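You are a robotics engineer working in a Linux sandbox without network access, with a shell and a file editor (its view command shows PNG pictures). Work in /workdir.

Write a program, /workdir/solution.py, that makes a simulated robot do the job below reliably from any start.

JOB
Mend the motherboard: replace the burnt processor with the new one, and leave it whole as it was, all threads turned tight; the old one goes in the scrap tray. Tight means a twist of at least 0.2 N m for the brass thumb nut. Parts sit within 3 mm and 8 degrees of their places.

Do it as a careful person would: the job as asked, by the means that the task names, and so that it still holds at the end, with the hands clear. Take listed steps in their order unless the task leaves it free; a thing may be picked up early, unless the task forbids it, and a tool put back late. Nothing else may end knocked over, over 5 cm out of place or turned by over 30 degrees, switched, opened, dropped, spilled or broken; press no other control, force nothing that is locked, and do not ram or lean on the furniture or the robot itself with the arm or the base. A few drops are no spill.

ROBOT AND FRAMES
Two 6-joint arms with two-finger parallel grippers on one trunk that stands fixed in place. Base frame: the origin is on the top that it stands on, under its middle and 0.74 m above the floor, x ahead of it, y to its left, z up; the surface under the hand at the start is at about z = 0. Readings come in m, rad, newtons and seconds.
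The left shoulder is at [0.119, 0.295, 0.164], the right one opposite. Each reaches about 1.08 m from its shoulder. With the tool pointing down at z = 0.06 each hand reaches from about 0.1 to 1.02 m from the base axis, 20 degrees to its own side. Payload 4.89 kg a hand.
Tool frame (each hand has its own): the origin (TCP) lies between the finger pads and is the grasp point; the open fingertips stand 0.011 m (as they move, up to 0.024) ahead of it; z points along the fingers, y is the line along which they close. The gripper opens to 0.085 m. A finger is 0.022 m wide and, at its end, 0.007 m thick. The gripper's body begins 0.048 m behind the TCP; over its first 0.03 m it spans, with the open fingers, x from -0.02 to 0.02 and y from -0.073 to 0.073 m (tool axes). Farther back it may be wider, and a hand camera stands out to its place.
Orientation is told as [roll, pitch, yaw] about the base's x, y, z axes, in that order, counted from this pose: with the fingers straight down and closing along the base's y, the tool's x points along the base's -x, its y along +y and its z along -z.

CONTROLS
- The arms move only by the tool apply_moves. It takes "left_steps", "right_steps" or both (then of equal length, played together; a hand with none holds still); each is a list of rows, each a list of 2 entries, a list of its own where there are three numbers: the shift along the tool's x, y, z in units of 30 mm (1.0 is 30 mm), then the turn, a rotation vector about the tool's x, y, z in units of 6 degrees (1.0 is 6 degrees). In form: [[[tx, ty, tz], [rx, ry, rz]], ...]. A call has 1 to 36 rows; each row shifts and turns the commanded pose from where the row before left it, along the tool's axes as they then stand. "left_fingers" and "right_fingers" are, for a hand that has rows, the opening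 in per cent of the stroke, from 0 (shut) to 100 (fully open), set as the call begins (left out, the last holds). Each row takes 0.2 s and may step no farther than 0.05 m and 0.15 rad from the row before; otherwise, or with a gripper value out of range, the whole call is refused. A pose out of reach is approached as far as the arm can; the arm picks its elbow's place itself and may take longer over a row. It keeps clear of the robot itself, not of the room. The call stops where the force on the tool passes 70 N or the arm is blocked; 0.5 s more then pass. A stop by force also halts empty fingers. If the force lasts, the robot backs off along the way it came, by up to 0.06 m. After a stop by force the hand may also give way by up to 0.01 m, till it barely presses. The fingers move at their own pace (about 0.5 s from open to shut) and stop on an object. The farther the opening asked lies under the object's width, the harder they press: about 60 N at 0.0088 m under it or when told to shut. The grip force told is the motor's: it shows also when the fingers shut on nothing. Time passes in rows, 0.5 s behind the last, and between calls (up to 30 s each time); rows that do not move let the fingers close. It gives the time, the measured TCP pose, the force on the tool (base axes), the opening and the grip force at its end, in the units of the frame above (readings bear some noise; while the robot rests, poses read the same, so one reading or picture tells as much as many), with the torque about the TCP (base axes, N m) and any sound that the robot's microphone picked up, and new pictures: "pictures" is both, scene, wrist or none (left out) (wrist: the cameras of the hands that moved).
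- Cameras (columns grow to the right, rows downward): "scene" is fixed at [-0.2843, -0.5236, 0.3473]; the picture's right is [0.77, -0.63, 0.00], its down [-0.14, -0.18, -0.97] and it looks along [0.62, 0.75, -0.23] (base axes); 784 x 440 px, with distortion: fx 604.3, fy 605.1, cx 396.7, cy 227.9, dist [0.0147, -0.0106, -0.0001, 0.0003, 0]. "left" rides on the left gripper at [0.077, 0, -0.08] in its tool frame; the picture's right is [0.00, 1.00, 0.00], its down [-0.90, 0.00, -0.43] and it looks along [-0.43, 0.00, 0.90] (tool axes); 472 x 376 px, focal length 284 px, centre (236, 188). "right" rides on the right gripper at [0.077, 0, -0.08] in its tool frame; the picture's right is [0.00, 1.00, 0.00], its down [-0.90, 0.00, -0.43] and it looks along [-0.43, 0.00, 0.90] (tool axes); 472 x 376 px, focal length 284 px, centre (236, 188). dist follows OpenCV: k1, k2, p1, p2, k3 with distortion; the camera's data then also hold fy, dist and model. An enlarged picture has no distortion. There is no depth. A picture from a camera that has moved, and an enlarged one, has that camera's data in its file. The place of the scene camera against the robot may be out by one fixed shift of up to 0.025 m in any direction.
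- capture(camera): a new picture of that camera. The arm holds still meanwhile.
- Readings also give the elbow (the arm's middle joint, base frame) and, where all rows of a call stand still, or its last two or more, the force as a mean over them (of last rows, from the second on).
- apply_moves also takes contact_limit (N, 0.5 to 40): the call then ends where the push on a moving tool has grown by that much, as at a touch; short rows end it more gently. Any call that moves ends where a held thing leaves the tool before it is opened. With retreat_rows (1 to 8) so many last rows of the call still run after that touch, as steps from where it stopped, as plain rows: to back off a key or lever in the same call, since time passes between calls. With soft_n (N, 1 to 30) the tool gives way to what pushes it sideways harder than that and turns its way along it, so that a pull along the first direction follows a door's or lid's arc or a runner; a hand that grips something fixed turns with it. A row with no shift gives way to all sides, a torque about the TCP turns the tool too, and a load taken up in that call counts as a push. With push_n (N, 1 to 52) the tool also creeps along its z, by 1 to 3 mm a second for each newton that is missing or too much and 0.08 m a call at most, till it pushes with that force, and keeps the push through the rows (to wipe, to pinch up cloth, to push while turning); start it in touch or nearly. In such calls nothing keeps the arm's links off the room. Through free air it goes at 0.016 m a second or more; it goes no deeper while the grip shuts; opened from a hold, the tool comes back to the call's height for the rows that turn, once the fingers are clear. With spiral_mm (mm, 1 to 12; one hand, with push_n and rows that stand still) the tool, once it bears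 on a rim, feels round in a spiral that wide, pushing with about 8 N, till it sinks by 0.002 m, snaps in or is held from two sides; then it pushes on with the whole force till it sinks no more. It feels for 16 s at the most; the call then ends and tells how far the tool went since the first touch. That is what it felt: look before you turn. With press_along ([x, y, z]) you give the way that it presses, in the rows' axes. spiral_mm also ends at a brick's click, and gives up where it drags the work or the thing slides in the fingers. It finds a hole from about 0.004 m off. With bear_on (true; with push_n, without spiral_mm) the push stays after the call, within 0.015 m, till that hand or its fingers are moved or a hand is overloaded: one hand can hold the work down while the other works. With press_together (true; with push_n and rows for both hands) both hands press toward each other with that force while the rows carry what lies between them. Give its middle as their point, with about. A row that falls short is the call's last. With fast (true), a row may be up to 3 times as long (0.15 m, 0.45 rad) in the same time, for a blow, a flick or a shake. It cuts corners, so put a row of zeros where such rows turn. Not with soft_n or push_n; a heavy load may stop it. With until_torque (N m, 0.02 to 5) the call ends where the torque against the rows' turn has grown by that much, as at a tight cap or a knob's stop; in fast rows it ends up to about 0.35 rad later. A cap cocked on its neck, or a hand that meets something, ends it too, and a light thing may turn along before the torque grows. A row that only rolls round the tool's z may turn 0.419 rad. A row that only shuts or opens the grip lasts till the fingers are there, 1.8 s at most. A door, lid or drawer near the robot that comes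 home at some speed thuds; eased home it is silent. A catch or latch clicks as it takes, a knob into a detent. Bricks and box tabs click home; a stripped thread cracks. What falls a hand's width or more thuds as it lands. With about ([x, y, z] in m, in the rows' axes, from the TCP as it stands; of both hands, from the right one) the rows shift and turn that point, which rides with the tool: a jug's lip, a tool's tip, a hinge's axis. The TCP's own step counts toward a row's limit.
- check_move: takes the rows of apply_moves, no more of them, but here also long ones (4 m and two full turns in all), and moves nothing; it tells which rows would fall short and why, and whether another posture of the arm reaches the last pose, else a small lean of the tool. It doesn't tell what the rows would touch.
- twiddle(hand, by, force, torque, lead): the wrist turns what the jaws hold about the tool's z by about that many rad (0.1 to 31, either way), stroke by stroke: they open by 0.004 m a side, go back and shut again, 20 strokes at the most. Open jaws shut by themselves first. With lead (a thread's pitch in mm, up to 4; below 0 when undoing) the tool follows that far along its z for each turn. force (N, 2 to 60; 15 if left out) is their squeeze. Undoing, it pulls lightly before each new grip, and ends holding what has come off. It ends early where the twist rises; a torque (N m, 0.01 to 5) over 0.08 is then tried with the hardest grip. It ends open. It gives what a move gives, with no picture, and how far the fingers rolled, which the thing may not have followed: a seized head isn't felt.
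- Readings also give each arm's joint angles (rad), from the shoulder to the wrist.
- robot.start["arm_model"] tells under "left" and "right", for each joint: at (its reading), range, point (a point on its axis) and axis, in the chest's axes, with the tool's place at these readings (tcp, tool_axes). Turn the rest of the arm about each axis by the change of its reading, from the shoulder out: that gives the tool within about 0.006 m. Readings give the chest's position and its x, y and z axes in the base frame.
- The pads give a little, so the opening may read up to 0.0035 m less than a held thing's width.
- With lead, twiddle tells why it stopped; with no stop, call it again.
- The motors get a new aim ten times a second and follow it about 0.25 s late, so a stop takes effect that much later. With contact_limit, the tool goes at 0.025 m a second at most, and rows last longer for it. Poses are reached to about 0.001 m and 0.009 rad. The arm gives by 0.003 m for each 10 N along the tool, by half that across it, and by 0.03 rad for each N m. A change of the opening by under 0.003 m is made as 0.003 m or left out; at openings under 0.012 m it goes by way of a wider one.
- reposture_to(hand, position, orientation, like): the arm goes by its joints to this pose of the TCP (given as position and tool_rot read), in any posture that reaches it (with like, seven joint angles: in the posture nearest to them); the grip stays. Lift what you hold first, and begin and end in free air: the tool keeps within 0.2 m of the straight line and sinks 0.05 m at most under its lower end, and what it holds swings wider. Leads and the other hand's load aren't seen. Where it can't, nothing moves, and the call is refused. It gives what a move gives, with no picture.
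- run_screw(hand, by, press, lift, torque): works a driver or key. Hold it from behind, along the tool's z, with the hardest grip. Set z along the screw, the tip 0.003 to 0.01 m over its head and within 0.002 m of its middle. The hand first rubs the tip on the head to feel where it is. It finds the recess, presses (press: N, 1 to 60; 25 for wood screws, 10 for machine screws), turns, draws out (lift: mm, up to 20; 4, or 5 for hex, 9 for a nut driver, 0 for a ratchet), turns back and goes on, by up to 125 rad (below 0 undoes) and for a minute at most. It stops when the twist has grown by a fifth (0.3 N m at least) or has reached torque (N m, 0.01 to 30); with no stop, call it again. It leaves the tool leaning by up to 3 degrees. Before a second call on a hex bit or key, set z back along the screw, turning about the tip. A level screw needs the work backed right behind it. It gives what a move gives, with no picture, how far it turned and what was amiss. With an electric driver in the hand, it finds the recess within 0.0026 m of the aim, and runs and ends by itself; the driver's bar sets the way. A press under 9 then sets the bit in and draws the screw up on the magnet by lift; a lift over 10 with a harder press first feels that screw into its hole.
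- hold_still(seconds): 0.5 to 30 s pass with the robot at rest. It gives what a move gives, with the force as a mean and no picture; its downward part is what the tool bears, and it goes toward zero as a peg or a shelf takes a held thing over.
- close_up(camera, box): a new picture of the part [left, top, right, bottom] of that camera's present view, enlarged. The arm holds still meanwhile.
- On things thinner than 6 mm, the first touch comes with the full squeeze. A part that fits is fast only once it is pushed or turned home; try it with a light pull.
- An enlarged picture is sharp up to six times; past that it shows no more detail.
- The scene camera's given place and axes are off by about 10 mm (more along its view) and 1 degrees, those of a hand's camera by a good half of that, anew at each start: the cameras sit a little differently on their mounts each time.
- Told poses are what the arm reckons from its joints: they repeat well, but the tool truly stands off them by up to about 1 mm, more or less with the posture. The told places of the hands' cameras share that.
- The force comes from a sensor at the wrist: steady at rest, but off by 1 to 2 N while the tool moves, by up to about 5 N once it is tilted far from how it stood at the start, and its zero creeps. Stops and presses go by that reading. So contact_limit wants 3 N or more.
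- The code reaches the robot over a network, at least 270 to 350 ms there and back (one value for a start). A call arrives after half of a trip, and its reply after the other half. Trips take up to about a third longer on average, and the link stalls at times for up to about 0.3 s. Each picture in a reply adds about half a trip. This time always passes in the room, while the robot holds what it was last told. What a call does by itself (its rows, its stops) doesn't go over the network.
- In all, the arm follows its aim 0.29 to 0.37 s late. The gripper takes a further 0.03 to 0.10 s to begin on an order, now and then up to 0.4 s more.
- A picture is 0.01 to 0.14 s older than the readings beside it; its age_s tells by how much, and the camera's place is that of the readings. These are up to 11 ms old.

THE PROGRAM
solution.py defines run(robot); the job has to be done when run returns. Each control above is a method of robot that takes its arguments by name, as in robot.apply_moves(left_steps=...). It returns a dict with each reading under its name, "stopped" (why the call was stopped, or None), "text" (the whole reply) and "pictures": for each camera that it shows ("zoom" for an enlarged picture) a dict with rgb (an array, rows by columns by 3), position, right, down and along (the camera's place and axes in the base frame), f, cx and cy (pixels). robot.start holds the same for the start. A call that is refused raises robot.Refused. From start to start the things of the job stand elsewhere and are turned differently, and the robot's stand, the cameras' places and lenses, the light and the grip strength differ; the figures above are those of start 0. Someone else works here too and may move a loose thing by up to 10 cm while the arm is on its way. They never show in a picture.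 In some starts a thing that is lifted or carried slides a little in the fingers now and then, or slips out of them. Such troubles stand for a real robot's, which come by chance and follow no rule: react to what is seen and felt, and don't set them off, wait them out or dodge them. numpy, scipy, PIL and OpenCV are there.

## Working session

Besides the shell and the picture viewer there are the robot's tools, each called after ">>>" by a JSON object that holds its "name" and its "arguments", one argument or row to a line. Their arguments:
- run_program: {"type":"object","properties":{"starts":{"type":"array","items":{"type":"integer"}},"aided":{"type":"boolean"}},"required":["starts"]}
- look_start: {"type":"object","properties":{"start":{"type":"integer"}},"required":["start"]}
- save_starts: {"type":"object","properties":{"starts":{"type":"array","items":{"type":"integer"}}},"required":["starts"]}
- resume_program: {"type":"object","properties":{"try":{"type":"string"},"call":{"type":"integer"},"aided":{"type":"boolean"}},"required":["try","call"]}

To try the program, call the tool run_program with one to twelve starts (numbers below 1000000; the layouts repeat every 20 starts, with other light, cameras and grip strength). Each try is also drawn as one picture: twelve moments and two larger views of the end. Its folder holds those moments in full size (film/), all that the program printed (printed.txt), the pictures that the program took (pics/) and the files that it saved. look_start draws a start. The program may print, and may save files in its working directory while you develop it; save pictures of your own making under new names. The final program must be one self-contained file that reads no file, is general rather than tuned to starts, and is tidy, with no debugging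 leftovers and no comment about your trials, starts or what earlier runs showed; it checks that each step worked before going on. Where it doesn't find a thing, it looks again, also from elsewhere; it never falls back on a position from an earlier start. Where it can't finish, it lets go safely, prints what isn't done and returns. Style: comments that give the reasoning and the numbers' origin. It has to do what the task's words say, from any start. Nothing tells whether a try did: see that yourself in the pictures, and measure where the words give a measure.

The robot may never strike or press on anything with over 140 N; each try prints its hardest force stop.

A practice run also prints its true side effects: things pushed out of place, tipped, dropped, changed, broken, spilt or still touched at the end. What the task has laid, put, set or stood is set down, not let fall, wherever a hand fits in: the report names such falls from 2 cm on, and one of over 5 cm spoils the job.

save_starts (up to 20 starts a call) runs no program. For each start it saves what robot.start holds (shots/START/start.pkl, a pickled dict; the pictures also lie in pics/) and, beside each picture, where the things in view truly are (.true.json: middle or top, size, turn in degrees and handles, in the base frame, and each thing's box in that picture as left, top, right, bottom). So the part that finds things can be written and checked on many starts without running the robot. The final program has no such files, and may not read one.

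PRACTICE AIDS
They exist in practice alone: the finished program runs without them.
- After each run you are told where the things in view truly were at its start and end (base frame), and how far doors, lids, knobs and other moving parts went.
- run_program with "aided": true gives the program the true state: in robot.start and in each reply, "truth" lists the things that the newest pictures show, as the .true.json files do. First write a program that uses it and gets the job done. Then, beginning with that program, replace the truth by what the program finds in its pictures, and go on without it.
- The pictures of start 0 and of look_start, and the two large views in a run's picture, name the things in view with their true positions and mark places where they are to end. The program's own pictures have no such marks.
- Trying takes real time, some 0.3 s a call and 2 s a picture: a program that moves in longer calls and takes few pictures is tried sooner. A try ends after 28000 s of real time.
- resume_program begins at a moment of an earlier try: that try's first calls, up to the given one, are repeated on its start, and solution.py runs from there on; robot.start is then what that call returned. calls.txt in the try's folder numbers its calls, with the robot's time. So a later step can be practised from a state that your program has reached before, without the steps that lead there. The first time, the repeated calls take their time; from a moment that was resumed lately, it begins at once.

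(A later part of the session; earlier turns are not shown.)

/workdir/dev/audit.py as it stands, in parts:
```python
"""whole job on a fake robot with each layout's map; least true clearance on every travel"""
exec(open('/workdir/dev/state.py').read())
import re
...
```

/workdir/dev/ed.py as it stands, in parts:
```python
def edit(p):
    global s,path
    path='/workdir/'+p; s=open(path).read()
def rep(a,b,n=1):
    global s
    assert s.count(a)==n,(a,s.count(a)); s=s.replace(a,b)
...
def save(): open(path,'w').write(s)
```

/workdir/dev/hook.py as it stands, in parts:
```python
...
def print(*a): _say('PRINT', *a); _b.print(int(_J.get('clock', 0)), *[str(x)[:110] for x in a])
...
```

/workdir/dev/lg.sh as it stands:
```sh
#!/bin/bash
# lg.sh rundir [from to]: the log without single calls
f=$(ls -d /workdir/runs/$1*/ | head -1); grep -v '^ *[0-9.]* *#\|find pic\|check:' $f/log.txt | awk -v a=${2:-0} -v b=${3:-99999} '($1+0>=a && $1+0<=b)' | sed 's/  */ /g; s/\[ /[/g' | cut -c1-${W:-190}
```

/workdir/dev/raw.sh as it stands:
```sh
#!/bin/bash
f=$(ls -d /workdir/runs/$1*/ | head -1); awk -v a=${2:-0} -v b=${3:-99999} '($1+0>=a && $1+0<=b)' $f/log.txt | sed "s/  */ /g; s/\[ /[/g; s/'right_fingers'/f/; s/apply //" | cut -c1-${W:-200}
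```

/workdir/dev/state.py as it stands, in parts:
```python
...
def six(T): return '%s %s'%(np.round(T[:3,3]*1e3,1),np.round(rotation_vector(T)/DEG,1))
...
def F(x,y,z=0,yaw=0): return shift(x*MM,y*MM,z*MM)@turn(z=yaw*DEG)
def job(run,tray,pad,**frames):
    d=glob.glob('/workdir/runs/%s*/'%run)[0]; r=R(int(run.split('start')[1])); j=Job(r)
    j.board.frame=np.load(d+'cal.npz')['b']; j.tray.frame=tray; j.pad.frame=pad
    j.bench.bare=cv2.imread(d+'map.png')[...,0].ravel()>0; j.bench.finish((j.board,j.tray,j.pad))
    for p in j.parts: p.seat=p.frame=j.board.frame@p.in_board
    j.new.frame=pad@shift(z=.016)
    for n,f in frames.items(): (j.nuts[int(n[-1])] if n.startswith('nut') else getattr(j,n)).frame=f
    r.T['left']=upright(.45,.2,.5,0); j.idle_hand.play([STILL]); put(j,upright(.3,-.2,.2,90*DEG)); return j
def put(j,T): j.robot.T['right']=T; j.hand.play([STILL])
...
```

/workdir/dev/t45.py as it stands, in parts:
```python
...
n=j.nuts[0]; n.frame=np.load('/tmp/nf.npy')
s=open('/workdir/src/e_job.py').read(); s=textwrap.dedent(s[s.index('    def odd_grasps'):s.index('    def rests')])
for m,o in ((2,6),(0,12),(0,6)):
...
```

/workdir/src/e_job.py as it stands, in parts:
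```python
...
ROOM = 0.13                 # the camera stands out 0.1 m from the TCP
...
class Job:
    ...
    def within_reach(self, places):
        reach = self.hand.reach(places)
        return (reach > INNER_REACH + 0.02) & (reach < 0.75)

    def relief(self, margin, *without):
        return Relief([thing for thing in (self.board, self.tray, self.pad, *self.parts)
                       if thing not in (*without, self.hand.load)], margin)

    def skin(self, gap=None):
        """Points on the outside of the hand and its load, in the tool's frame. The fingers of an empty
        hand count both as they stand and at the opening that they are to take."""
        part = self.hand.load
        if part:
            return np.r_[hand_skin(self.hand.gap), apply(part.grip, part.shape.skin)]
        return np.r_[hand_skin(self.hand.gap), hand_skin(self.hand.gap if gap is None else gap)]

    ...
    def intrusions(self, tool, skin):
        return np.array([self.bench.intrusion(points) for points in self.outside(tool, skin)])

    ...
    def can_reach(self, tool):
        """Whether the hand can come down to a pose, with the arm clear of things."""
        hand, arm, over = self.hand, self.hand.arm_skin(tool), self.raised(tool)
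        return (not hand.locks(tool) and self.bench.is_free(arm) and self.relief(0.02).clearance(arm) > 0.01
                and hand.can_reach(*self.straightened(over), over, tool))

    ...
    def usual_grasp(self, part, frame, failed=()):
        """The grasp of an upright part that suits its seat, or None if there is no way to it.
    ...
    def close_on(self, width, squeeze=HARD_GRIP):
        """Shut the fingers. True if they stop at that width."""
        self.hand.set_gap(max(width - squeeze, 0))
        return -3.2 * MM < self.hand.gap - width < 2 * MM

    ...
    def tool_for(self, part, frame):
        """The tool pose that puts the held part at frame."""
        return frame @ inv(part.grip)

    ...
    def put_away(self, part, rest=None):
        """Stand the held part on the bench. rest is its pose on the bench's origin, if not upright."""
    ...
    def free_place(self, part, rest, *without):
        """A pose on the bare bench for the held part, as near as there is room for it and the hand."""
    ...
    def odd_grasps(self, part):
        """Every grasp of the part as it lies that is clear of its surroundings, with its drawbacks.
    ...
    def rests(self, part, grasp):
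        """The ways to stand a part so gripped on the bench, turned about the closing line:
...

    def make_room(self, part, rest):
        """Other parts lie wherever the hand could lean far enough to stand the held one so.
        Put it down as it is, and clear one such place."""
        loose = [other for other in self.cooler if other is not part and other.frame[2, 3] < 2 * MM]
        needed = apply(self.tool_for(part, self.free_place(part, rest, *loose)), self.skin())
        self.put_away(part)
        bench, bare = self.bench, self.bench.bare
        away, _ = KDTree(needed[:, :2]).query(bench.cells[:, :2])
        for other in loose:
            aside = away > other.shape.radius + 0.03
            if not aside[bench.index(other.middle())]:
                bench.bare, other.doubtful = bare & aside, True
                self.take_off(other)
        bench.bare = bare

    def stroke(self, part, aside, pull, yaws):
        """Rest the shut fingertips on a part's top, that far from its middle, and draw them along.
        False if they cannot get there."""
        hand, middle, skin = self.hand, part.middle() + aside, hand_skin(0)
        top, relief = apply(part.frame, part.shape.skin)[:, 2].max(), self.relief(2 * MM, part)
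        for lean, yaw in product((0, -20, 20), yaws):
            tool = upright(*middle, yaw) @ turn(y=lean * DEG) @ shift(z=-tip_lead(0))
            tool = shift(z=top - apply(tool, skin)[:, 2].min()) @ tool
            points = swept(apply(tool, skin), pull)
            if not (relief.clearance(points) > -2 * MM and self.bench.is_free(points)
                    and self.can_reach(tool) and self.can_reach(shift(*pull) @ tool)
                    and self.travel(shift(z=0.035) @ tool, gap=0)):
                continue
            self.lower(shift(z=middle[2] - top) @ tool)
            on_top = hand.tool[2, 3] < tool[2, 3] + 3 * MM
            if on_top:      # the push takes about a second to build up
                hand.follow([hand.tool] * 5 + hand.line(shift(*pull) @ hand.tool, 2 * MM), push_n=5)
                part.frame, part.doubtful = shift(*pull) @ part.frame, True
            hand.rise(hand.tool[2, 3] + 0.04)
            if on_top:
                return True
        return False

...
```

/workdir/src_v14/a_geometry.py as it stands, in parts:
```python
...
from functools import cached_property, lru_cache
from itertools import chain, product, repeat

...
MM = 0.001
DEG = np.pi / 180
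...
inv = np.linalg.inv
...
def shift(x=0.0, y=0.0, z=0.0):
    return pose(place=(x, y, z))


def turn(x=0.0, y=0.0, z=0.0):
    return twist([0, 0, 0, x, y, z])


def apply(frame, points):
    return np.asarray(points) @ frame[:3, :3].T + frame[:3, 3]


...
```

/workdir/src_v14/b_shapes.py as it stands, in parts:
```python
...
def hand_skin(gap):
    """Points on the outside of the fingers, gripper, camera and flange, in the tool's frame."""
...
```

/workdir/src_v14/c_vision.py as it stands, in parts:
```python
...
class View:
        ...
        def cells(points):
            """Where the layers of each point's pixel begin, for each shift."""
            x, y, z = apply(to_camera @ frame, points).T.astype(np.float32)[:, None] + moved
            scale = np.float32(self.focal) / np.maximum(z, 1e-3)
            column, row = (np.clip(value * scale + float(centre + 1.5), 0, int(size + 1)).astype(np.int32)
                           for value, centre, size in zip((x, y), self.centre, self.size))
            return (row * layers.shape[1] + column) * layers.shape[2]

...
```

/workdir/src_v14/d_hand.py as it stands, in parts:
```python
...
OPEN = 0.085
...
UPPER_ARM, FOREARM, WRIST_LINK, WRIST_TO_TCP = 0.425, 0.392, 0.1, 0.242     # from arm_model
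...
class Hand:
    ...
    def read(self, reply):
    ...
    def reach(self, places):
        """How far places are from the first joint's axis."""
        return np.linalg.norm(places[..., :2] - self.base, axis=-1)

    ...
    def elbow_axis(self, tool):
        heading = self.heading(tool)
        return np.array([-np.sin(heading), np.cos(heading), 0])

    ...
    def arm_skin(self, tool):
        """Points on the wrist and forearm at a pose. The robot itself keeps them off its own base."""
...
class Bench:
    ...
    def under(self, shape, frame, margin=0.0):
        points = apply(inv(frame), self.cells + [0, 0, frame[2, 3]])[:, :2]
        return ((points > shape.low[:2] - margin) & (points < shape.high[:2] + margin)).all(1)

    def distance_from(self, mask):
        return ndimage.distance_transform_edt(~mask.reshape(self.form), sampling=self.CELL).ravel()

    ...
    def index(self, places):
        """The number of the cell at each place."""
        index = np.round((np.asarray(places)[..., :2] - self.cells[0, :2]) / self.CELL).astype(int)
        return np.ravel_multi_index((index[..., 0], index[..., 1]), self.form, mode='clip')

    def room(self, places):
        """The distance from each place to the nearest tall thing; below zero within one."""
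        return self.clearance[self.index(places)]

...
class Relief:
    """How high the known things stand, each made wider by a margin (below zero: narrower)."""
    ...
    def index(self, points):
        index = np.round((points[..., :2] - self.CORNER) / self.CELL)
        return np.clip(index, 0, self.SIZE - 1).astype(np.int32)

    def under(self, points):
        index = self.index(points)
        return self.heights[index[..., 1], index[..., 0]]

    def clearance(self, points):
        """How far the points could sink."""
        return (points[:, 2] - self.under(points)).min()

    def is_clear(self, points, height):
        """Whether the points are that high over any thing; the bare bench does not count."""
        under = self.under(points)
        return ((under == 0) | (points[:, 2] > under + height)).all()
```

>>> {"name": "resume_program", "arguments": {
  "try": "066_start465",
  "call": 1295,
  "aided": true
}}

```text
start 465: the program ran to its end; ended at 2628 s after 151 calls; force stops 0; side effects: none; picture: runs/067_start465/film.png
truly, at the start (base frame, m): new processor middle [0.017, -0.188, 0.019], turned -76.0 degrees; heat sink middle [0.165, -0.05, 0.044], turned -90.0 degrees; clamp bar middle [0.165, -0.05, 0.06], turned -90.0 degrees; brass thumb nut middle [0.165, 0.0, 0.073], turned -90.0 degrees; brass thumb nut middle [0.165, -0.1, 0.073], turned -90.0 degrees; cooling fan middle [0.165, -0.05, 0.083], turned -90.0 degrees; burnt processor middle [0.165, -0.05, 0.029], turned -90.0 degrees; scrap tray inside top [0.25, -0.32, 0.004], turned -90.0 degrees; cooler leaflet middle [0.468, -0.057, 0.133], turned -96.0 degrees
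truly, at the end (base frame, m): new processor middle [0.165, -0.05, 0.029], turned -90.0 degrees; heat sink middle [0.46, -0.53, 0.013], turned -90.0 degrees; clamp bar middle [0.46, -0.4, 0.005], turned -151.0 degrees; brass thumb nut middle [0.37, -0.47, 0.008], turned 46.0 degrees; brass thumb nut middle [0.351, -0.381, 0.008], turned 99.0 degrees; cooling fan middle [0.22, 0.13, 0.015], turned -90.0 degrees; burnt processor middle [0.252, -0.323, 0.007], turned 179.0 degrees; scrap tray inside top [0.251, -0.323, 0.004], turned -91.0 degrees; pink pad middle [0.014, -0.189, 0.008], turned -74.0 degrees; cooler leaflet middle [0.468, -0.057, 0.133], turned -96.0 degrees; scrap tray middle [0.251, -0.323, 0.013], turned -91.0 degrees
0 Looking for the new processor.
2466 Looking for the new processor.
2551 Looking for the new processor.
2623 steps done
```

>>> {"name": "resume_program", "arguments": {
  "try": "066_start466",
  "call": 1161,
  "aided": true
}}

```text
start 466: the program ran to its end; ended at 2855 s after 164 calls; force stops 0; side effects: none; picture: runs/068_start466/film.png
truly, at the start (base frame, m): new processor middle [0.046, -0.144, 0.019], turned -64.0 degrees; heat sink middle [0.165, 0.05, 0.044], turned -90.0 degrees; clamp bar middle [0.165, 0.05, 0.06], turned -90.0 degrees; brass thumb nut middle [0.165, 0.1, 0.073], turned -90.0 degrees; brass thumb nut middle [0.165, 0.0, 0.073], turned -90.0 degrees; cooling fan middle [0.165, 0.05, 0.083], turned -90.0 degrees; scrap tray inside top [0.25, -0.22, 0.004], turned -90.0 degrees; cooler leaflet middle [0.423, -0.035, 0.133], turned -90.0 degrees
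truly, at the end (base frame, m): new processor middle [0.046, -0.144, 0.019], turned -64.0 degrees; heat sink middle [0.56, -0.48, 0.013], turned 23.0 degrees; clamp bar middle [0.47, -0.37, 0.005], turned -141.0 degrees; brass thumb nut middle [0.33, -0.52, 0.008], turned -90.0 degrees; brass thumb nut middle [0.42, -0.51, 0.008], turned -16.0 degrees; cooling fan middle [0.17, 0.26, 0.015], turned -40.0 degrees; burnt processor middle [0.147, -0.105, 0.003], turned 123.0 degrees; scrap tray inside top [0.254, -0.22, 0.004], turned -92.0 degrees; scrap tray middle [0.254, -0.22, 0.013], turned -92.0 degrees; cooler leaflet middle [0.423, -0.034, 0.133], turned -90.0 degrees
2568 Looking for the burnt processor.
2628 Looking for the burnt processor.
2711 Looking for the fan.
2793 Looking for the clamp bar.
2844 no room to put the clamp bar down
```

```bash
cd /workdir && cp final_v6.py solution.py; W=170 dev/lg.sh "067" | grep -v find | grep "PLACE\|ROOM\|INSPECT"; W=170 dev/lg.sh "068" | grep -v find | tail -50; W=200 dev/raw.sh 068 2840 2860 | head
```

```text
2431.3 INSPECT new processor True at [63. -138. -0.] pic 16 best mid [64.1 -138.9 5.9] tilt 171 col 0.81 met 0.80 t 4 took mid [64. -139. 6.] tilt 171 T [64 -139 6] y-83.
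2451.4 FREE_PLACE new processor
2451.4 PLACE [210. 250. 6.1][-170.3 58.3 -0. ]
2493.8 INSPECT new processor True at [211. 250. 0.] pic 45 best mid [210.6 250.6 2.8] tilt 180 col 1.00 met 0.81 t 4 took mid [211. 251. 3.] tilt 180 T [211 251 3] y53.0 
2518.2 FREE_PLACE new processor
2518.2 PLACE [71.8 92.4 21.1][36.7 -73.9 43.7]
2582.2 INSPECT new processor True at [83. 106. 0.] pic 125 best mid [83.3 107.4 2.5] tilt 0 col 0.88 met 0.90 t 5 took mid [83. 107. 2.] tilt 0 T [83 107 3] y-38.0 t0
2568.3 LOCATE burnt processor
2568.3 PRINT Looking for the burnt processor.
2574.1 SUSPECTS pic 8 [[179, -98, 0]] T [179 -99 4] y123.0 t175
2596.6 INSPECT burnt processor True at [179. -98. 0.] pic 20 best mid [178.7 -98.2 4.3] tilt 176 col 0.57 met 0.82 t 4 took mid [179. -98. 4.] tilt 176 T [179 -99 4] y123
2596.6 SET_RIGHT burnt processor
2596.6 TAKE_STOCK burnt processor
2596.6 LOCATE scrap tray
2607.2 SIGHT scrap tray True [253.7 -220.4 0.3][-0.1 0.1 87.9] T [254 -220 13] y-92.0 t0
2607.2 LOCATE new processor
2612.8 SIGHT new processor True [45.7 -143.3 15.9][-0. 0. 25.7] T [46 -144 19] y-64.0 t0
2628.6 LOCATE burnt processor
2628.6 PRINT Looking for the burnt processor.
2637.8 SUSPECTS pic 43 [[179, -99, 0]] T [179 -99 4] y123.0 t175
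2660.2 INSPECT burnt processor True at [179. -99. 0.] pic 55 best mid [178.6 -98.3 4.3] tilt 176 col 0.57 met 0.80 t 4 took mid [179. -98. 4.] tilt 176 T [179 -99 4] y123
2660.2 SET_RIGHT burnt processor
2660.2 TAKE_STOCK burnt processor
2660.2 LOCATE scrap tray
2670.9 SIGHT scrap tray True [253.6 -220.4 0.3][-0.1 0.2 87.9] T [254 -220 13] y-92.0 t0
2670.9 LOCATE new processor
2676.4 SIGHT new processor True [45.5 -143.5 15.9][-0.1 0. 25.8] T [46 -144 19] y-64.0 t0
2692.9 FREE_PLACE burnt processor
2692.9 MAKE_ROOM burnt processor
2692.9 FREE_PLACE burnt processor
2692.9 PLACE [342.8 -399.1 21. ][-50.8 -69.8 89.9]
2692.9 FREE_PLACE burnt processor
2692.9 PLACE [151.4 -112.2 20.3][-116.7 -34.5 19.7]
2692.9 SET_DOWN burnt processor
2711.6 TAKE_OFF fan
2711.6 PICK fan
2711.6 LOCATE fan
2711.6 PRINT Looking for the fan.
2719.2 SUSPECTS pic 97 [[340, -370, 0], [241, -140, 25], [341, -393, 0]] T [340 -370 15] y-85.0 t0
2740.3 INSPECT fan True at [340. -370. -0.] pic 109 best mid [340.4 -370. 14.9] tilt 0 col 0.99 met 0.84 t 8 took mid [340. -370. 15.] tilt 0 T [340 -370 15] y-85.0 t0
2766.7 GRIP fan [340.1 -370. -0.1][-0. -0. 4.4] in tool [-0.1 -0. 22. ] T [340 -370 15] y-86.0 t0
2769.1 FREE_PLACE fan
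2769.1 PLACE [170. 260. 0.][0. 0. 49.4]
2769.1 SET_DOWN fan
2791.4 LOCATE fan
2793.7 SIGHT fan True [170. 260.1 -0.1][-0. -0. 49.6] T [170 260 15] y-40.0 t0
2793.7 TAKE_OFF clamp bar
2793.7 PICK clamp bar
2793.7 LOCATE clamp bar
2793.7 PRINT Looking for the clamp bar.
2806.9 SUSPECTS pic 139 [[470, -370, 0], [251, -282, 0]] T [470 -370 5] y-141.0 t0
2825.3 INSPECT clamp bar True at [470. -370. -0.] pic 151 best mid [470.6 -370.3 4.7] tilt 0 col 0.98 met 0.93 t 4 took mid [471. -370. 5.] tilt 0 T [470 -370 5] y-141.0 
2842.1 GRIP clamp bar [470.6 -370.2 0. ][0. -0. -50.5] in tool [-0.4 0.2 28. ] T [470 -370 5] y-141.0 t0
2844.5 FREE_PLACE clamp bar
2844.5 PRINT no room to put the clamp bar down
2844.5 WITHDRAW 
2844.5 FREE_PLACE clamp bar
2840.7 #156 6 {'contact_limit': 5} [470.6 -370.7 28.1] [0.2 -0.2 39.4] F [0.8, -0.2, -0.7] Mz 0.02 gap 30.4 0.0 
2842.1 #157 1 {f: 4.7} [470.5 -370.7 28. ] [0.2 -0.1 39.4] F [0.7, 0.2, -0.3] Mz 0.0 gap 14.1 36.4 
2842.1 #158 close_up [63, 68, 420, 352] 
2842.1 find pic 158 [470.6 -370.2 0. ][0. -0. -50.5] col 0.76 met 0.90 t 0.1
2842.1 GRIP clamp bar [470.6 -370.2 0. ][0. -0. -50.5] in tool [-0.4 0.2 28. ] T [470 -370 5] y-141.0 t0
2844.5 #159 4 [470.3 -370.4 39.3] [0.2 -0.1 39.4] F [1.0, -0.4, -2.0] Mz -0.01 gap 14.1 36.1 
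2844.5 FREE_PLACE clamp bar
2844.5 PRINT no room to put the clamp bar down
2844.5 WITHDRAW 
2844.5 FREE_PLACE clamp bar
```

```bash
cd /workdir && python3 - <<'E'
exec(open('dev/ed.py').read())
import inspect
edit('src/e_job.py')
s=open('src/e_job.py').read()
a=s.index('    def make_room'); b=s.index('    def stroke')
rep(s[a:b],'''    def make_room(self, part, rest):
        """Nowhere can the hand lean far enough to stand the held part so. Put that down as it is,
        and move another part away if its place would do."""
        bench, needed = self.bench, None
        for other in self.cooler:
            if other is not part and other.frame[2, 3] < 2 * MM:
                with suppress(Trouble):
                    needed = apply(self.tool_for(part, self.free_place(part, rest, other)), self.skin())
                    break
        self.put_away(part)
        if needed is not None:
            low = needed[needed[:, 2] < other.shape.high[2] + 0.02, :2]
            bare, away = bench.bare, KDTree(low).query(bench.cells[:, :2])[0]
            bench.bare, other.doubtful = bare & (away > other.shape.radius + 0.03), True
            self.take_off(other)
            bench.bare = bare

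''')
save()
E
cat > /tmp/t4.py <<'E'
exec(open('/workdir/dev/state.py').read())
def cases():
    yield job('066_start465',F(250,-320,0,0),F(17,-188,0,14),sink=F(460,-530),bar=F(460,-400,0,-61),nut0=F(370,-470),nut1=F(351,-381),fan=F(220,130),old=F(252,-323,4)),'new',F(64,-139,6,7)
    yield job('066_start466',F(254,-220,0,88),F(46,-144,0,26),sink=F(561,-483,0,-67),bar=F(470,-370,0,-51),nut0=F(420,-510),nut1=F(330,-520),fan=F(340,-370,0,4)),'old',F(149,-116,6,-5)
_cr=Job.can_reach
Job.can_reach=lambda s,t: .245<s.hand.reach(apply(t,-WRIST_TO_TCP*Z)) and apply(t,-WRIST_TO_TCP*Z)[1]<.3 and _cr(s,t)
for j,n,fr in cases():
    part=getattr(j,n); part.frame=fr@turn(x=np.pi); hand=j.hand
    plans=[(10*rank+cost+lean**2,grasp,rest,lean) for grasp,cost in j.odd_grasps(part) for rank,lean,rest in j.rests(part,grasp)]
    _,grasp,rest,lean=min([p for p in plans if round(p[3]/DEG)==70],key=lambda p:p[0])
    put(j,grasp.tool); j.close_on(grasp.width); part.grip,hand.load=inv(grasp.tool)@part.frame,part
    for o in [None]+j.cooler:
        try: print(o and o.name, six(j.free_place(part,rest,o)))
        except Trouble as e: print(o and o.name,e)
    def take_off(o):
        g=j.usual_grasp(o,o.frame); put(j,g.tool); j.close_on(g.width); o.grip,hand.load=inv(g.tool)@o.frame,o; j.put_away(o); print('moved',o.name,six(o.frame))
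    j.take_off=take_off
    j.make_room(part,rest)
    put(j,grasp.tool); j.close_on(grasp.width); hand.load=part
    print('then',six(j.free_place(part,rest)))
E
python3 /tmp/t4.py
```

```text
Traceback (most recent call last):
  File "/tmp/t4.py", line 10, in <module>
    _,grasp,rest,lean=min([p for p in plans if round(p[3]/DEG)==70],key=lambda p:p[0])
                      ~~~^^^^^^^^^^^^^^^^^^^^^^^^^^^^^^^^^^^^^^^^^^^^^^^^^^^^^^^^^^^^^
ValueError: min() iterable argument is empty
```

```bash
cd /workdir && sed -i 's/F(64,-139,6,7)/F(567,-459,6,7)/' /tmp/t4.py && python3 /tmp/t4.py
```

```text
None no room to put the new processor down
fan [258.3  92.3  20.8] [ -28.2   84.4 -120.6]
first thumb nut no room to put the new processor down
second thumb nut no room to put the new processor down
clamp bar no room to put the new processor down
heat sink [ 292.6 -578.9   20.8] [-45.3 -67.1  95.9]
moved fan [ 310. -550.    0.] [  0.   0. -45.]
then [258.3  92.3  20.8] [ -28.2   84.4 -120.6]
None no room to put the burnt processor down
fan no room to put the burnt processor down
first thumb nut no room to put the burnt processor down
second thumb nut no room to put the burnt processor down
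clamp bar no room to put the burnt processor down
heat sink no room to put the burnt processor downTraceback (most recent call last):
  File "/tmp/t4.py", line 20, in <module>
    print('then',six(j.free_place(part,rest)))
                     ~~~~~~~~~~~~^^^^^^^^^^^
  File "<string>", line 1736, in free_place
Trouble: no room to put the burnt processor down
```

```bash
cd /workdir && cat > /tmp/t5.py <<'E'
exec(open('/tmp/t4.py').read().split('for j,n,fr in cases()')[0])
from itertools import combinations
for j,n,fr in list(cases())[1:]:
    part=getattr(j,n); part.frame=fr@turn(x=np.pi); hand=j.hand
    plans=[(10*rank+cost+lean**2,grasp,rest,lean) for grasp,cost in j.odd_grasps(part) for rank,lean,rest in j.rests(part,grasp)]
    _,grasp,rest,lean=min([p for p in plans if round(p[3]/DEG)==70],key=lambda p:p[0])
    put(j,grasp.tool); j.close_on(grasp.width); part.grip,hand.load=inv(grasp.tool)@part.frame,part
    for os_ in [*combinations(j.cooler,2),j.cooler]:
        try: fr=j.free_place(part,rest,*os_); print([o.name for o in os_], six(fr), j.tool_for(part,fr)[:3,2])
        except Trouble as e: print([o.name for o in os_],e)
    tool=j.tool_for(part,fr); pts=apply(tool,np.r_[hand_skin(OPEN),j.skin()]); arm=hand.arm_skin(tool)
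    for o in j.cooler:
        r=Relief([o],.012); u=r.under(pts); print(o.name,(pts[u>0,2]-u[u>0]).min(initial=1), Relief([o],.02).clearance(arm))
    d=np.linalg.norm(pts[:,:2]-fr[:2,3],axis=1)
    print([(round(a*100),round(pts[(d>a)&(d<a+.02),2].min(initial=1)*1e3)) for a in np.arange(0,.24,.02)])
E
python3 /tmp/t5.py
```

```text
['fan', 'first thumb nut'] no room to put the burnt processor down
['fan', 'second thumb nut'] no room to put the burnt processor down
['fan', 'clamp bar'] [ 342.6 -371.    20.8] [ 46.2 -66.  -94.2] [-0.883  0.321 -0.342]
['fan', 'heat sink'] no room to put the burnt processor down
['first thumb nut', 'second thumb nut'] [ 401.6 -527.7   20.8] [ 67.7 -21.3 -30.5] [-0.539 -0.77  -0.342]
['first thumb nut', 'clamp bar'] [ 401.6 -527.7   20.8] [ 67.7 -21.3 -30.5] [-0.539 -0.77  -0.342]
['first thumb nut', 'heat sink'] [ 392.2 -538.2   20.8] [ 65.3 -30.4 -43.5] [-0.72  -0.604 -0.342]
['second thumb nut', 'clamp bar'] no room to put the burnt processor down
['second thumb nut', 'heat sink'] no room to put the burnt processor down
['clamp bar', 'heat sink'] no room to put the burnt processor down
['fan', 'first thumb nut', 'second thumb nut', 'clamp bar', 'heat sink'] [ 342.6 -371.    20.8] [ 46.2 -66.  -94.2] [-0.883  0.321 -0.342]
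fan -0.027999999329447745 0.04282070462606566
first thumb nut 1.0 0.04282070462606566
second thumb nut 1.0 0.04282070462606566
clamp bar -0.000395536467567785 0.04282070462606566
heat sink 0.014485731262599659 0.016820704089623856
[(0, 2), (2, 2), (4, 6), (6, 10), (8, 14), (10, 10), (12, 91), (14, 27), (16, 1000), (18, 106), (20, 40), (22, 1000)]
```

```bash
cd /workdir && grep -n "^from\|^import" src/a_geometry.py && python3 - <<'E'
exec(open('dev/ed.py').read())
edit('src/a_geometry.py')
rep('from itertools import chain, product, repeat','from itertools import chain, combinations, product, repeat')
save()
edit('src/e_job.py')
s=open('src/e_job.py').read()
a=s.index('    def make_room'); b=s.index('    def stroke')
rep(s[a:b],'''    def make_room(self, part, rest):
        """Nowhere can the hand lean far enough to stand the held part so. Put that down as it is,
        and move one or two other parts away if their place would do."""
        bench, needed = self.bench, None
        loose = [other for other in self.cooler if other is not part and other.frame[2, 3] < 2 * MM]
        for group in chain(combinations(loose, 1), combinations(loose, 2)):
            with suppress(Trouble):
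                needed = apply(self.tool_for(part, self.free_place(part, rest, *group)), self.skin())
                break
        self.put_away(part)
        if needed is not None:
            bare, away = bench.bare, KDTree(needed[needed[:, 2] < 0.04, :2]).query(bench.cells[:, :2])[0]
            for other in group:
                bench.bare, other.doubtful = bare & (away > other.shape.radius + 0.02), True
                self.take_off(other)
            bench.bare = bare

''')
save()
E
python3 /tmp/t4.py | grep "moved\|then\|Trouble"; dev/build.sh dev/auto.py
```

```text
11:from collections import namedtuple
12:from contextlib import suppress
13:from copy import copy
14:from functools import cached_property, lru_cache
15:from itertools import chain, product, repeat
17:import cv2
18:import numpy as np
19:from scipy import ndimage, optimize
20:from scipy.sparse.csgraph import dijkstra
21:from scipy.spatial import KDTree
22:from scipy.spatial.transform import Rotation
moved fan [ 310. -550.    0.] [  0.   0. -45.]
then [258.3  92.3  20.8] [ -28.2   84.4 -120.6]
2351 solution.pyTraceback (most recent call last):
  File "/tmp/t4.py", line 18, in <module>
    j.make_room(part,rest)
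    ~~~~~~~~~~~^^^^^^^^^^^
  File "<string>", line 1860, in make_room
  File "/tmp/t4.py", line 16, in take_off
    g=j.usual_grasp(o,o.frame); put(j,g.tool); j.close_on(g.width); o.grip,hand.load=inv(g.tool)@o.frame,o; j.put_away(o); print('moved',o.name,six(o.frame))
                                                                                                            ~~~~~~~~~~^^^
  File "<string>", line 1696, in put_away
  File "<string>", line 1736, in free_place
Trouble: no room to put the fan down
```

```bash
cd /workdir && sed -i 's/^    j.take_off=take_off/    j.take_off=take_off\n    if n=="old": trace("free_place","set_down")/' /tmp/t4.py && python3 /tmp/t4.py 2>&1 | tail -32 | cut -c1-150 | grep -v "^ *[~^]"
```

```text
None no room to put the new processor down
fan [258.3  92.3  20.8] [ -28.2   84.4 -120.6]
first thumb nut no room to put the new processor down
second thumb nut no room to put the new processor down
clamp bar no room to put the new processor down
heat sink [ 292.6 -578.9   20.8] [-45.3 -67.1  95.9]
moved fan [ 310. -550.    0.] [  0.   0. -45.]
then [258.3  92.3  20.8] [ -28.2   84.4 -120.6]
None no room to put the burnt processor down
fan no room to put the burnt processor down
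first thumb nut no room to put the burnt processor down
second thumb nut no room to put the burnt processor down
clamp bar no room to put the burnt processor down
heat sink no room to put the burnt processor down
   free_place burnt processor [ 2.8 -0.  20.8] [ 54.3 -54.3 -77.6] fan clamp bar -> [ 342.6 -371.    20.8] [ 46.2 -66.  -94.2] 0.0s
   free_place burnt processor [ 0.   2.7 20.7] [115.  -0.  -0.] -> [ 150.2 -107.3   20.7] [114.9  -5.   -3.2] 0.0s
   set_down burnt processor [ 150.2 -107.3   20.7] [114.9  -5.   -3.2] -> True 0.0s
Traceback (most recent call last):
  File "/tmp/t4.py", line 19, in <module>
    j.make_room(part,rest)
  File "<string>", line 1860, in make_room
  File "/tmp/t4.py", line 16, in take_off
    g=j.usual_grasp(o,o.frame); put(j,g.tool); j.close_on(g.width); o.grip,hand.load=inv(g.tool)@o.frame,o; j.put_away(o); print('moved',o.name,six(o.
  File "<string>", line 1696, in put_away
  File "<string>", line 42, in g
  File "<string>", line 1736, in free_place
Trouble: no room to put the fan down
```

```bash
cd /workdir && cat > /tmp/t6.py <<'E'
exec(open('/tmp/t4.py').read().split('for j,n,fr in cases()')[0])
j,n,fr=list(cases())[1]; hand=j.hand; o=j.fan; bench=j.bench; idle=j.idle_hand
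g=j.usual_grasp(o,o.frame); put(j,g.tool); j.close_on(g.width); o.grip,hand.load=inv(g.tool)@o.frame,o
p=np.array([.17,.26,0]); i=bench.index(p)
print(bench.bare[i],bench.clearance[i],j.within_reach(p),idle.base+idle.wrist_offset*idle.elbow_axis(idle.tool)[:2], six(idle.tool))
for yaw in range(0,360,45):
    tool=j.tool_for(o,F(170,260,0,yaw)); skin=np.r_[hand_skin(OPEN),j.skin()]
    print(yaw,j.relief(.012).is_clear(apply(tool,skin),.01),j.intrusions(tool,skin),j.can_reach(tool))
print(six(j.free_place(o,np.eye(4))))
E
python3 /tmp/t6.py 2>&1 | tail -14; cat dev/restore.py
```

```text
True 0.130384048104053 True [0.032 0.289] [450. 200. 500.] [  0. 180.   0.]
0 True [-0.02 -0.02] True
45 True [-0.02 -0.02] True
90 True [-0.02 -0.02] True
135 True [-0.02 -0.02] True
180 True [-0.02 -0.02] True
225 True [-0.02 -0.02] True
270 True [-0.02 -0.02] True
315 True [-0.02 -0.02] True
[ 340. -370.    0.] [0. 0. 4.]
import glob as _glob, json as _json
def _restore(robot, run, frames):
    """a Job as it stood in that run: calibration and bench map from its pictures"""
    d = '/workdir/runs/%s/' % run; k = int(run.split('start')[1]) % 20; _J['start'] = k
    first = _pk.load(open('/workdir/shots/%d/start.pkl' % k, 'rb'))
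    now = robot.start; robot.start = first; job = Job(robot); job.hand.read(now)
    cal = np.load(d + 'cal.npz'); job.eye.mount_error, job.board.frame, job.eye.bench_chroma = cal['e'], cal['b'], cal['c']
    files = sorted((f for f in _glob.glob(d + 'pics/*right.png') if '/000_' not in f), key=lambda f: int(f.split('/')[-1].split('_')[0]))[:12]
    for f in files:
        c = _json.load(open(f.replace('.png', '.json'))); c['rgb'] = cv2.imread(f)[..., ::-1]
        v = View(c, np.eye(4), OPEN, cal['e'], cal['c']); v.tool = v.told @ inv(job.eye.mount); job.bench.add(v)
    for p in job.parts: p.seat = p.frame = job.board.frame @ p.in_board
    for name, (x, y, z, yaw) in frames.items():
        th = job.nuts[int(name[-1])] if name.startswith('nut') else getattr(job, name)
        th.frame = shift(x * MM, y * MM, z * MM) @ turn(z=yaw * DEG)
    job.bench.finish((job.board, job.tray, job.pad))
    return job
```

```bash
cd /workdir && cat >> /tmp/t6.py <<'E'
part=o
radius=lambda t:max(t.shape.radius,t.opening/2+.02); away=lambda p:np.linalg.norm(bench.cells[:,:2]-p[:2],axis=1)
taken=np.any([bench.under(t.shape,t.frame,.015) for t in (j.board,j.tray,j.pad)],axis=0)
spare=[bench.distance_from(taken)-radius(part),bench.clearance-ROOM,away(idle.base+idle.wrist_offset*idle.elbow_axis(idle.tool)[:2])-.22]
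usable=bench.bare&j.within_reach(bench.cells)&(np.min(spare,axis=0)>-.05)&(bench.cells[:,1]>0)
print(radius(part),usable.sum())
for p in bench.cells[usable][::4]:
    tool=j.tool_for(o,shift(*p)); print(p,bench.room(p).round(3),j.relief(.012).is_clear(apply(tool,skin),.01),j.intrusions(tool,skin),j.can_reach(tool))
E
python3 /tmp/t6.py 2>&1 | tail -n +11 | head -30
```

```text
0.0588573081534131 134
[0.04 0.11 0.  ] 0.081 False [0.02 0.02] True
[0.18 0.19 0.  ] 0.16 False [-0.02 -0.02] True
[0.19 0.2  0.  ] 0.151 False [-0.02 -0.01] True
[0.2  0.19 0.  ] 0.14 False [-0.02 -0.01] True
[0.2  0.23 0.  ] 0.149 True [-0.02  0.01] True
[0.21 0.18 0.  ] 0.13 False [-0.02  0.01] True
[0.21 0.22 0.  ] 0.136 False [-0.02  0.01] True
[0.21 0.26 0.  ] 0.153 True [-0.02  0.02] True
[0.21 0.3  0.  ] 0.128 True [-0.02  0.02] False
[0.22 0.2  0.  ] 0.122 False [-0.02  0.02] True
[0.22 0.24 0.  ] 0.134 True [-0.02  0.02] True
[0.22 0.28 0.  ] 0.149 True [-0.02  0.03] True
[0.23 0.18 0.  ] 0.11 False [-0.02  0.03] True
[0.23 0.22 0.  ] 0.117 False [-0.02  0.03] True
[0.23 0.26 0.  ] 0.136 True [-0.02  0.03] True
[0.23 0.3  0.  ] 0.144 True [-0.02  0.04] False
[0.24 0.2  0.  ] 0.102 False [-0.02  0.04] True
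[0.24 0.24 0.  ] 0.117 True [-0.02  0.04] True
[0.24 0.28 0.  ] 0.141 True [-0.02  0.04] True
[0.25 0.19 0.  ] 0.091 False [-0.02  0.04] True
[0.25 0.23 0.  ] 0.103 True [-0.02  0.05] True
[0.25 0.27 0.  ] 0.127 True [-0.02  0.05] True
[0.26 0.19 0.  ] 0.081 False [-0.01  0.05] True
[0.26 0.23 0.  ] 0.094 True [-0.02  0.06] True
[0.26 0.27 0.  ] 0.12 True [-0.02  0.06] True
[0.27 0.22 0.  ] 0.081 False [-0.02  0.06] True
[0.27 0.26 0.  ] 0.106 True [-0.02  0.07] True
[0.28 0.24 0.  ] 0.085 True [-0.02  0.07] True
[0.28 0.28 0.  ] 0.117 True [-0.02  0.08] True
```

```bash
cd /workdir && python3 - <<'E'
exec(open('dev/ed.py').read())
edit('src/e_job.py')
rep('''        and move one or two other parts away if their place would do."""''','''        and move one or two other parts away if their place would do; small ones find room best."""''')
rep('''other.frame[2, 3] < 2 * MM]
        for group''','''other.frame[2, 3] < 2 * MM]
        loose.sort(key=lambda other: other.shape.radius)
        for group''')
save()
edit('dev/restore.py')
rep("job.hand.read(now)","job.hand.read(now); job.idle_hand.read(now)")
save()
E
python3 /tmp/t4.py 2>&1| grep "moved\|then\|Trouble"; dev/build.sh dev/auto.py
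```

```text
moved heat sink [250. 280.   0.] [0. 0. 0.]
then [ 292.6 -578.9   20.8] [-45.3 -67.1  95.9]
moved first thumb nut [ 560. -380.    0.] [ 0.  0. 45.]
moved second thumb nut [ 330. -520.    0.] [0. 0. 0.]
    print('then',six(j.free_place(part,rest)))
Trouble: no room to put the burnt processor down
2352 solution.py
```

```bash
cd /workdir && python3 - <<'E'
exec(open('dev/ed.py').read())
edit('src/e_job.py')
rep("self.free_place(part, rest, *group)), self.skin())","self.free_place(part, rest, *group)), hand_skin(OPEN))")
rep("(away > other.shape.radius + 0.02), True","(away > other.shape.radius + 0.03), True")
save()
E
python3 /tmp/t4.py 2>&1| grep "moved\|then\|Trouble"; dev/build.sh dev/auto.py; awk 'length>110' src/*.py
```

```text
moved heat sink [250. 280.   0.] [0. 0. 0.]
then [ 292.6 -578.9   20.8] [-45.3 -67.1  95.9]
moved first thumb nut [ 560. -380.    0.] [ 0.  0. 45.]
moved second thumb nut [ 330. -530.    0.] [  0.   0. -45.]
then [ 401.6 -527.7   20.8] [ 67.7 -21.3 -30.5]
2352 solution.py
```

>>> {"name": "resume_program", "arguments": {
  "try": "066_start466",
  "call": 1161,
  "aided": true
}}

```text
start 466: the program ran to its end; ended at 2789 s after 252 calls; force stops 0; side effects: none; picture: runs/069_start466/film.png
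truly, at the start (base frame, m): new processor middle [0.046, -0.144, 0.019], turned -64.0 degrees; heat sink middle [0.165, 0.05, 0.044], turned -90.0 degrees; clamp bar middle [0.165, 0.05, 0.06], turned -90.0 degrees; brass thumb nut middle [0.165, 0.1, 0.073], turned -90.0 degrees; brass thumb nut middle [0.165, 0.0, 0.073], turned -90.0 degrees; cooling fan middle [0.165, 0.05, 0.083], turned -90.0 degrees; scrap tray inside top [0.25, -0.22, 0.004], turned -90.0 degrees; cooler leaflet middle [0.423, -0.035, 0.133], turned -90.0 degrees
truly, at the end (base frame, m): new processor middle [0.046, -0.144, 0.019], turned -64.0 degrees; heat sink middle [0.56, -0.48, 0.013], turned 23.0 degrees; clamp bar middle [0.47, -0.37, 0.005], turned -141.0 degrees; brass thumb nut middle [0.33, -0.52, 0.008], turned -90.0 degrees; brass thumb nut middle [0.42, -0.51, 0.008], turned -16.0 degrees; cooling fan middle [0.34, -0.37, 0.015], turned -86.0 degrees; burnt processor middle [0.146, -0.104, 0.003], turned 122.0 degrees; scrap tray inside top [0.254, -0.22, 0.004], turned -92.0 degrees; scrap tray middle [0.254, -0.22, 0.013], turned -92.0 degrees; cooler leaflet middle [0.423, -0.034, 0.133], turned -90.0 degrees
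2568 Looking for the burnt processor.
2718 Looking for the fan.
2778 no room to put the fan down
```

>>> {"name": "resume_program", "arguments": {
  "try": "066_start465",
  "call": 1295,
  "aided": true
}}

```text
start 465: the program ran to its end; ended at 3250 s after 585 calls; force stops 0; side effects: none; picture: runs/070_start465/film.png
truly, at the start (base frame, m): new processor middle [0.017, -0.188, 0.019], turned -76.0 degrees; heat sink middle [0.165, -0.05, 0.044], turned -90.0 degrees; clamp bar middle [0.165, -0.05, 0.06], turned -90.0 degrees; brass thumb nut middle [0.165, 0.0, 0.073], turned -90.0 degrees; brass thumb nut middle [0.165, -0.1, 0.073], turned -90.0 degrees; cooling fan middle [0.165, -0.05, 0.083], turned -90.0 degrees; burnt processor middle [0.165, -0.05, 0.029], turned -90.0 degrees; scrap tray inside top [0.25, -0.32, 0.004], turned -90.0 degrees; cooler leaflet middle [0.468, -0.057, 0.133], turned -96.0 degrees
truly, at the end (base frame, m): new processor middle [0.165, -0.05, 0.029], turned -90.0 degrees; heat sink middle [0.46, -0.53, 0.013], turned -90.0 degrees; clamp bar middle [0.46, -0.4, 0.005], turned -151.0 degrees; brass thumb nut middle [0.37, -0.47, 0.008], turned 46.0 degrees; brass thumb nut middle [0.351, -0.381, 0.008], turned 99.0 degrees; cooling fan middle [0.31, -0.551, 0.015], turned -135.0 degrees; burnt processor middle [0.252, -0.323, 0.007], turned 179.0 degrees; scrap tray inside top [0.251, -0.323, 0.004], turned -91.0 degrees; pink pad middle [0.014, -0.189, 0.008], turned -74.0 degrees; cooler leaflet middle [0.468, -0.057, 0.133], turned -96.0 degrees; scrap tray middle [0.251, -0.323, 0.013], turned -91.0 degrees
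0 Looking for the new processor.
2473 Looking for the new processor.
2571 The new processor has slipped out of the fingers.
2572 Looking for the new processor.
2718 Looking for the fan.
2798 Looking for the new processor.
2872 The new processor has slipped out of the fingers.
2874 Looking for the new processor.
2959 The new processor has slipped out of the fingers.
2961 Looking for the new processor.
3049 Looking for the new processor.
3121 Looking for the new processor.
3172 The new processor has slipped out of the fingers.
3173 Looking for the new processor.
3246 steps done
```

```bash
cd /workdir && cp final_v6.py solution.py; W=150 dev/lg.sh "069" | grep -v find | grep "PLACE\|ROOM\|INSPECT"; W=170 dev/lg.sh "070" | grep -v find | grep " PLACE\|ROOM\|INSPECT\|slipped\|GRIP"; W=260 dev/raw.sh 070 2850 2873 | grep -v "check:"; W=260 dev/raw.sh 070 3160 3173 | grep -v "check:"
```

```text
2596.6 INSPECT burnt processor True at [179. -99. 0.] pic 20 best mid [178.6 -98.2 4.2] tilt 177 col 0.56 met 0.83 t 4 took mid [179. -98. 4.] tilt 17
2630.1 FREE_PLACE burnt processor
2630.1 MAKE_ROOM burnt processor
2630.1 FREE_PLACE burnt processor
2630.1 FREE_PLACE burnt processor
2630.1 FREE_PLACE burnt processor
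2630.1 FREE_PLACE burnt processor
2630.1 FREE_PLACE burnt processor
2630.1 FREE_PLACE burnt processor
2630.1 FREE_PLACE burnt processor
2630.1 FREE_PLACE burnt processor
2630.1 FREE_PLACE burnt processor
2630.1 FREE_PLACE burnt processor
2630.1 FREE_PLACE burnt processor
2630.1 FREE_PLACE burnt processor
2630.1 FREE_PLACE burnt processor
2630.1 FREE_PLACE burnt processor
2630.1 FREE_PLACE burnt processor
2630.1 PLACE [342.8 -399.1 21. ][-51.8 -70.3 88.9]
2630.1 FREE_PLACE burnt processor
2630.1 PLACE [151.4 -112.2 20.2][-117.9 -34.1 19. ]
2750.2 INSPECT fan True at [340. -370. -0.] pic 238 best mid [340.4 -369.9 15.1] tilt 0 col 0.99 met 0.83 t 8 took mid [340. -370. 15.] tilt 0 T [340 
2778.6 FREE_PLACE fan
2778.6 FREE_PLACE fan
2431.2 INSPECT new processor True at [63. -139. -0.] pic 16 best mid [64.2 -139. 6.1] tilt 171 col 0.82 met 0.78 t 4 took mid [64. -139. 6.] tilt 171 T [64 -139 6] y-83.0
2451.2 PLACE [560. -460. 6.1][-161.9 -78.7 -0. ]
2507.7 INSPECT new processor True at [560. -461. 0.] pic 53 best mid [559.9 -461. 2.3] tilt 180 col 1.00 met 0.67 t 4 took mid [560. -461. 2.] tilt 180 T [560 -461 3] y14
2548.2 PLACE [31.7 92.2 20.1][31.7 -64.9 45.3]
2571.3 PRINT The new processor has slipped out of the fingers.
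2599.8 INSPECT new processor True at [498. -442. 0.] pic 135 best mid [497.6 -441.2 2.9] tilt 180 col 1.00 met 0.81 t 4 took mid [498. -441. 3.] tilt 180 T [498 -441 3] y
2645.1 MAKE_ROOM new processor
2645.1 PLACE [260. 123. 21.1][62. -61.8 73.9]
2645.1 PLACE [557.6 -460.6 19.8][-152.4 -20.4 -79.3]
2753.4 INSPECT fan True at [220. 130. -0.] pic 340 best mid [220.3 129.8 14.7] tilt 0 col 0.98 met 0.85 t 8 took mid [220. 130. 15.] tilt 0 T [220 130 15] y-90.0 t0
2773.1 GRIP fan [219.8 129.6 -0.1][-0. -0. 0.1] in tool [-0.3 -0. 21.5] T [220 129 15] y-90.0 t0
2775.5 PLACE [310. -550. 0.][0. 0. -44.9]
2829.1 INSPECT new processor True at [566. -458. 0.] pic 376 best mid [566.5 -458.2 2.6] tilt 180 col 1.00 met 0.72 t 4 took mid [566. -458. 3.] tilt 180 T [567 -458 3] y
2866.9 PLACE [260. 123. 21.1][-0.3 -115.6 137.7]
2872.5 PRINT The new processor has slipped out of the fingers.
2905.1 INSPECT new processor True at [558. -449. -0.] pic 414 best mid [558. -448.6 2.6] tilt 180 col 1.00 met 0.72 t 4 took mid [558. -449. 3.] tilt 180 T [558 -449 3] y
2943.1 PLACE [259.7 122.9 21.1][65.4 -59.5 78. ]
2959.9 PRINT The new processor has slipped out of the fingers.
2987.4 INSPECT new processor False at [254. -4. 25.] pic 451 best mid [240.3 15.4 21. ] tilt 163 col 0.10 met 0.41 t 4 T [287 -53 6] y90.0 t171
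3010.4 INSPECT new processor True at [287. -53. 0.] pic 463 best mid [286.5 -53.4 6.1] tilt 171 col 0.79 met 0.73 t 5 took mid [286. -53. 6.] tilt 171 T [287 -53 6] y90.0
3034.5 PLACE [220. 120. 8.1][-1. 180. 0.]
3076.8 INSPECT new processor True at [221. 120. 0.] pic 493 best mid [220.1 120.5 2.8] tilt 180 col 1.00 met 0.73 t 4 took mid [220. 120. 3.] tilt 180 T [220 120 3] y-90.
3098.5 PLACE [220. 133. 19.7][61.7 62. -73.5]
3154.4 INSPECT new processor True at [220. 149. -0.] pic 531 best mid [220.3 149.7 2.4] tilt 0 col 0.97 met 0.87 t 4 took mid [220. 150. 2.] tilt 0 T [220 150 3] y-90.0 t
3169.8 GRIP new processor [220.6 149.2 -0.1][-0. -0. -0.1] in tool [1.3 -0.1 23.3] T [221 149 3] y-90.0 t0
3172.1 PRINT The new processor has slipped out of the fingers.
3199.5 INSPECT new processor True at [221. 149. -0.] pic 556 best mid [220.7 149.5 2.6] tilt 0 col 0.97 met 0.91 t 4 took mid [221. 149. 3.] tilt 0 T [221 150 3] y-90.0 t
3215.1 GRIP new processor [221.2 150. -0.3][-0.1 -0. -0.1] in tool [-0.7 -0.4 23.1] T [221 149 3] y-90.0 t0
2850.5 #384 15 {f: 100.0} [459.8 -530.3 103.5] [0. -0.2 90.1] F [-0.4, 1.1, 0.7] Mz 0.01 gap 85.2 0.1 
2850.5 #385 close_up [160, 123, 316, 248] 
2850.5 find pic 385 [460.1 -530. 0.4][0.1 -0. -0.1] col 0.92 met 0.84 t 0.4
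2850.5 SIGHT heat sink True [460.1 -530. 0.4][0.1 -0. -0.1] T [460 -530 13] y-90.0 t0
2860.1 #388 32 {f: 61.2} [565.7 -456. 60.7] [0.1 -30.3 -75.4] F [1.1, 1.2, 1.3] Mz -0.07 gap 52.5 0.1 
2861.5 #389 2 [565.7 -455.9 51.3] [0.2 -29.8 -74.9] F [1.0, 0.9, 0.9] Mz -0.06 gap 52.5 0.0 
2863.8 #390 7 {'contact_limit': 5} [566.2 -456.1 26. ] [-0.4 -29.7 -75.1] F [0.2, 1.9, 1.0] Mz -0.01 gap 52.5 0.0 
2865.2 #391 1 {f: 35.3} [566.2 -455.9 26.3] [-0.5 -30.2 -75.1] F [0.0, 2.0, 1.6] Mz 0.0 gap 39.9 46.2 
2866.9 #392 4 [565.9 -456.1 37.4] [-0.5 -30.2 -75.1] F [0.8, 1.5, 0.1] Mz -0.07 gap 39.9 45.7 
2866.9 FREE_PLACE new processor
2866.9 PLACE [260. 123. 21.1][-0.3 -115.6 137.7]
2866.9 SET_DOWN new processor
2872.5 #396 36 [566.5 -455.9 44.5] [0.1 -12.9 20.3] F [0.4, 0.4, 0.5] Mz 0.01 gap 30.3 0.1 >> stopped in row 17 (right hand): the held thing left the tool; the commanded pose is now the measured one
2872.5 PRINT The new processor has slipped out of the fingers.
3164.7 #534 19 {f: 61.2} [219.9 149.2 58.5] [0. 0.1 90.3] F [-1.1, 1.4, 1.6] Mz 0.04 gap 52.5 0.1 
3166.1 #535 2 [220.4 149.4 48.7] [0. 0.1 90.3] F [-0.3, 1.7, 1.0] Mz 0.03 gap 52.5 0.1 
3168.4 #536 7 {'contact_limit': 5} [220.5 150.3 23. ] [0.1 -0.3 89.8] F [-1.0, 1.4, 1.5] Mz 0.03 gap 52.5 0.1 
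3169.8 #537 1 {f: 35.3} [220.5 150.3 23.2] [0.2 -0.4 89.8] F [-0.8, 1.3, 1.8] Mz 0.04 gap 39.9 46.5 
3169.8 #538 close_up [170, 193, 311, 305] 
3169.8 find pic 538 [220.6 149.2 -0.1][-0. -0. -0.1] col 0.89 met 0.75 t 0.1
3169.8 GRIP new processor [220.6 149.2 -0.1][-0. -0. -0.1] in tool [1.3 -0.1 23.3] T [221 149 3] y-90.0 t0
3172.1 #539 4 [220.5 150.3 35.3] [0.1 -0.4 89.8] F [-0.6, 1.3, 0.7] Mz 0.02 gap 30.3 0.0 >> stopped in row 4 (right hand): the held thing left the tool; the commanded pose is now the measured one
3172.1 PRINT The new processor has slipped out of the fingers.
```

```bash
cd /workdir && python3 - <<'E'
exec(open('dev/ed.py').read())
edit('src/a_geometry.py')
rep('from itertools import chain, combinations, product, repeat','from itertools import chain, product, repeat')
save()
edit('src/e_job.py')
s=open('src/e_job.py').read()
a=s.index('    def make_room'); b=s.index('    def stroke')
rep(s[a:b],'''    def make_room(self, part, rest):
        """Nowhere can the hand lean far enough to stand the held part so. Put that down as it is,
        and move another part away if its place would do."""
        bench, needed = self.bench, None
        for other in (*self.nuts, self.sink, self.bar, self.fan):       # small ones find room best
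            if other is not part and other.frame[2, 3] < 2 * MM:
                with suppress(Trouble):
                    needed = apply(self.tool_for(part, self.free_place(part, rest, other)), hand_skin(OPEN))
                    break
        self.put_away(part)
        if needed is not None:      # parts are 30 mm high at most, so they fit under the rest of the hand
            bare, away = bench.bare, KDTree(needed[needed[:, 2] < 0.04, :2]).query(bench.cells[:, :2])[0]
            bench.bare, other.doubtful = bare & (away > other.shape.radius + 0.03), True
            self.take_off(other)
            bench.bare = bare

''')
save()
E
python3 /tmp/t4.py 2>&1| grep "moved\|then\|Trouble"; dev/build.sh; python3 dev/mock.py 4 | tail -2; dev/build.sh final; awk 'length>110' solution.py; cp solution.py final_v8.py; rm -rf src_v14; cp -r src src_v14
```

```text
moved heat sink [250. 280.   0.] [0. 0. 0.]
then [ 292.6 -578.9   20.8] [-45.3 -67.1  95.9]
    print('then',six(j.free_place(part,rest)))
Trouble: no room to put the burnt processor down
2306 solution.py
768 The motherboard is mended.
771 done 771.5000000000177
2232 solution.py
```

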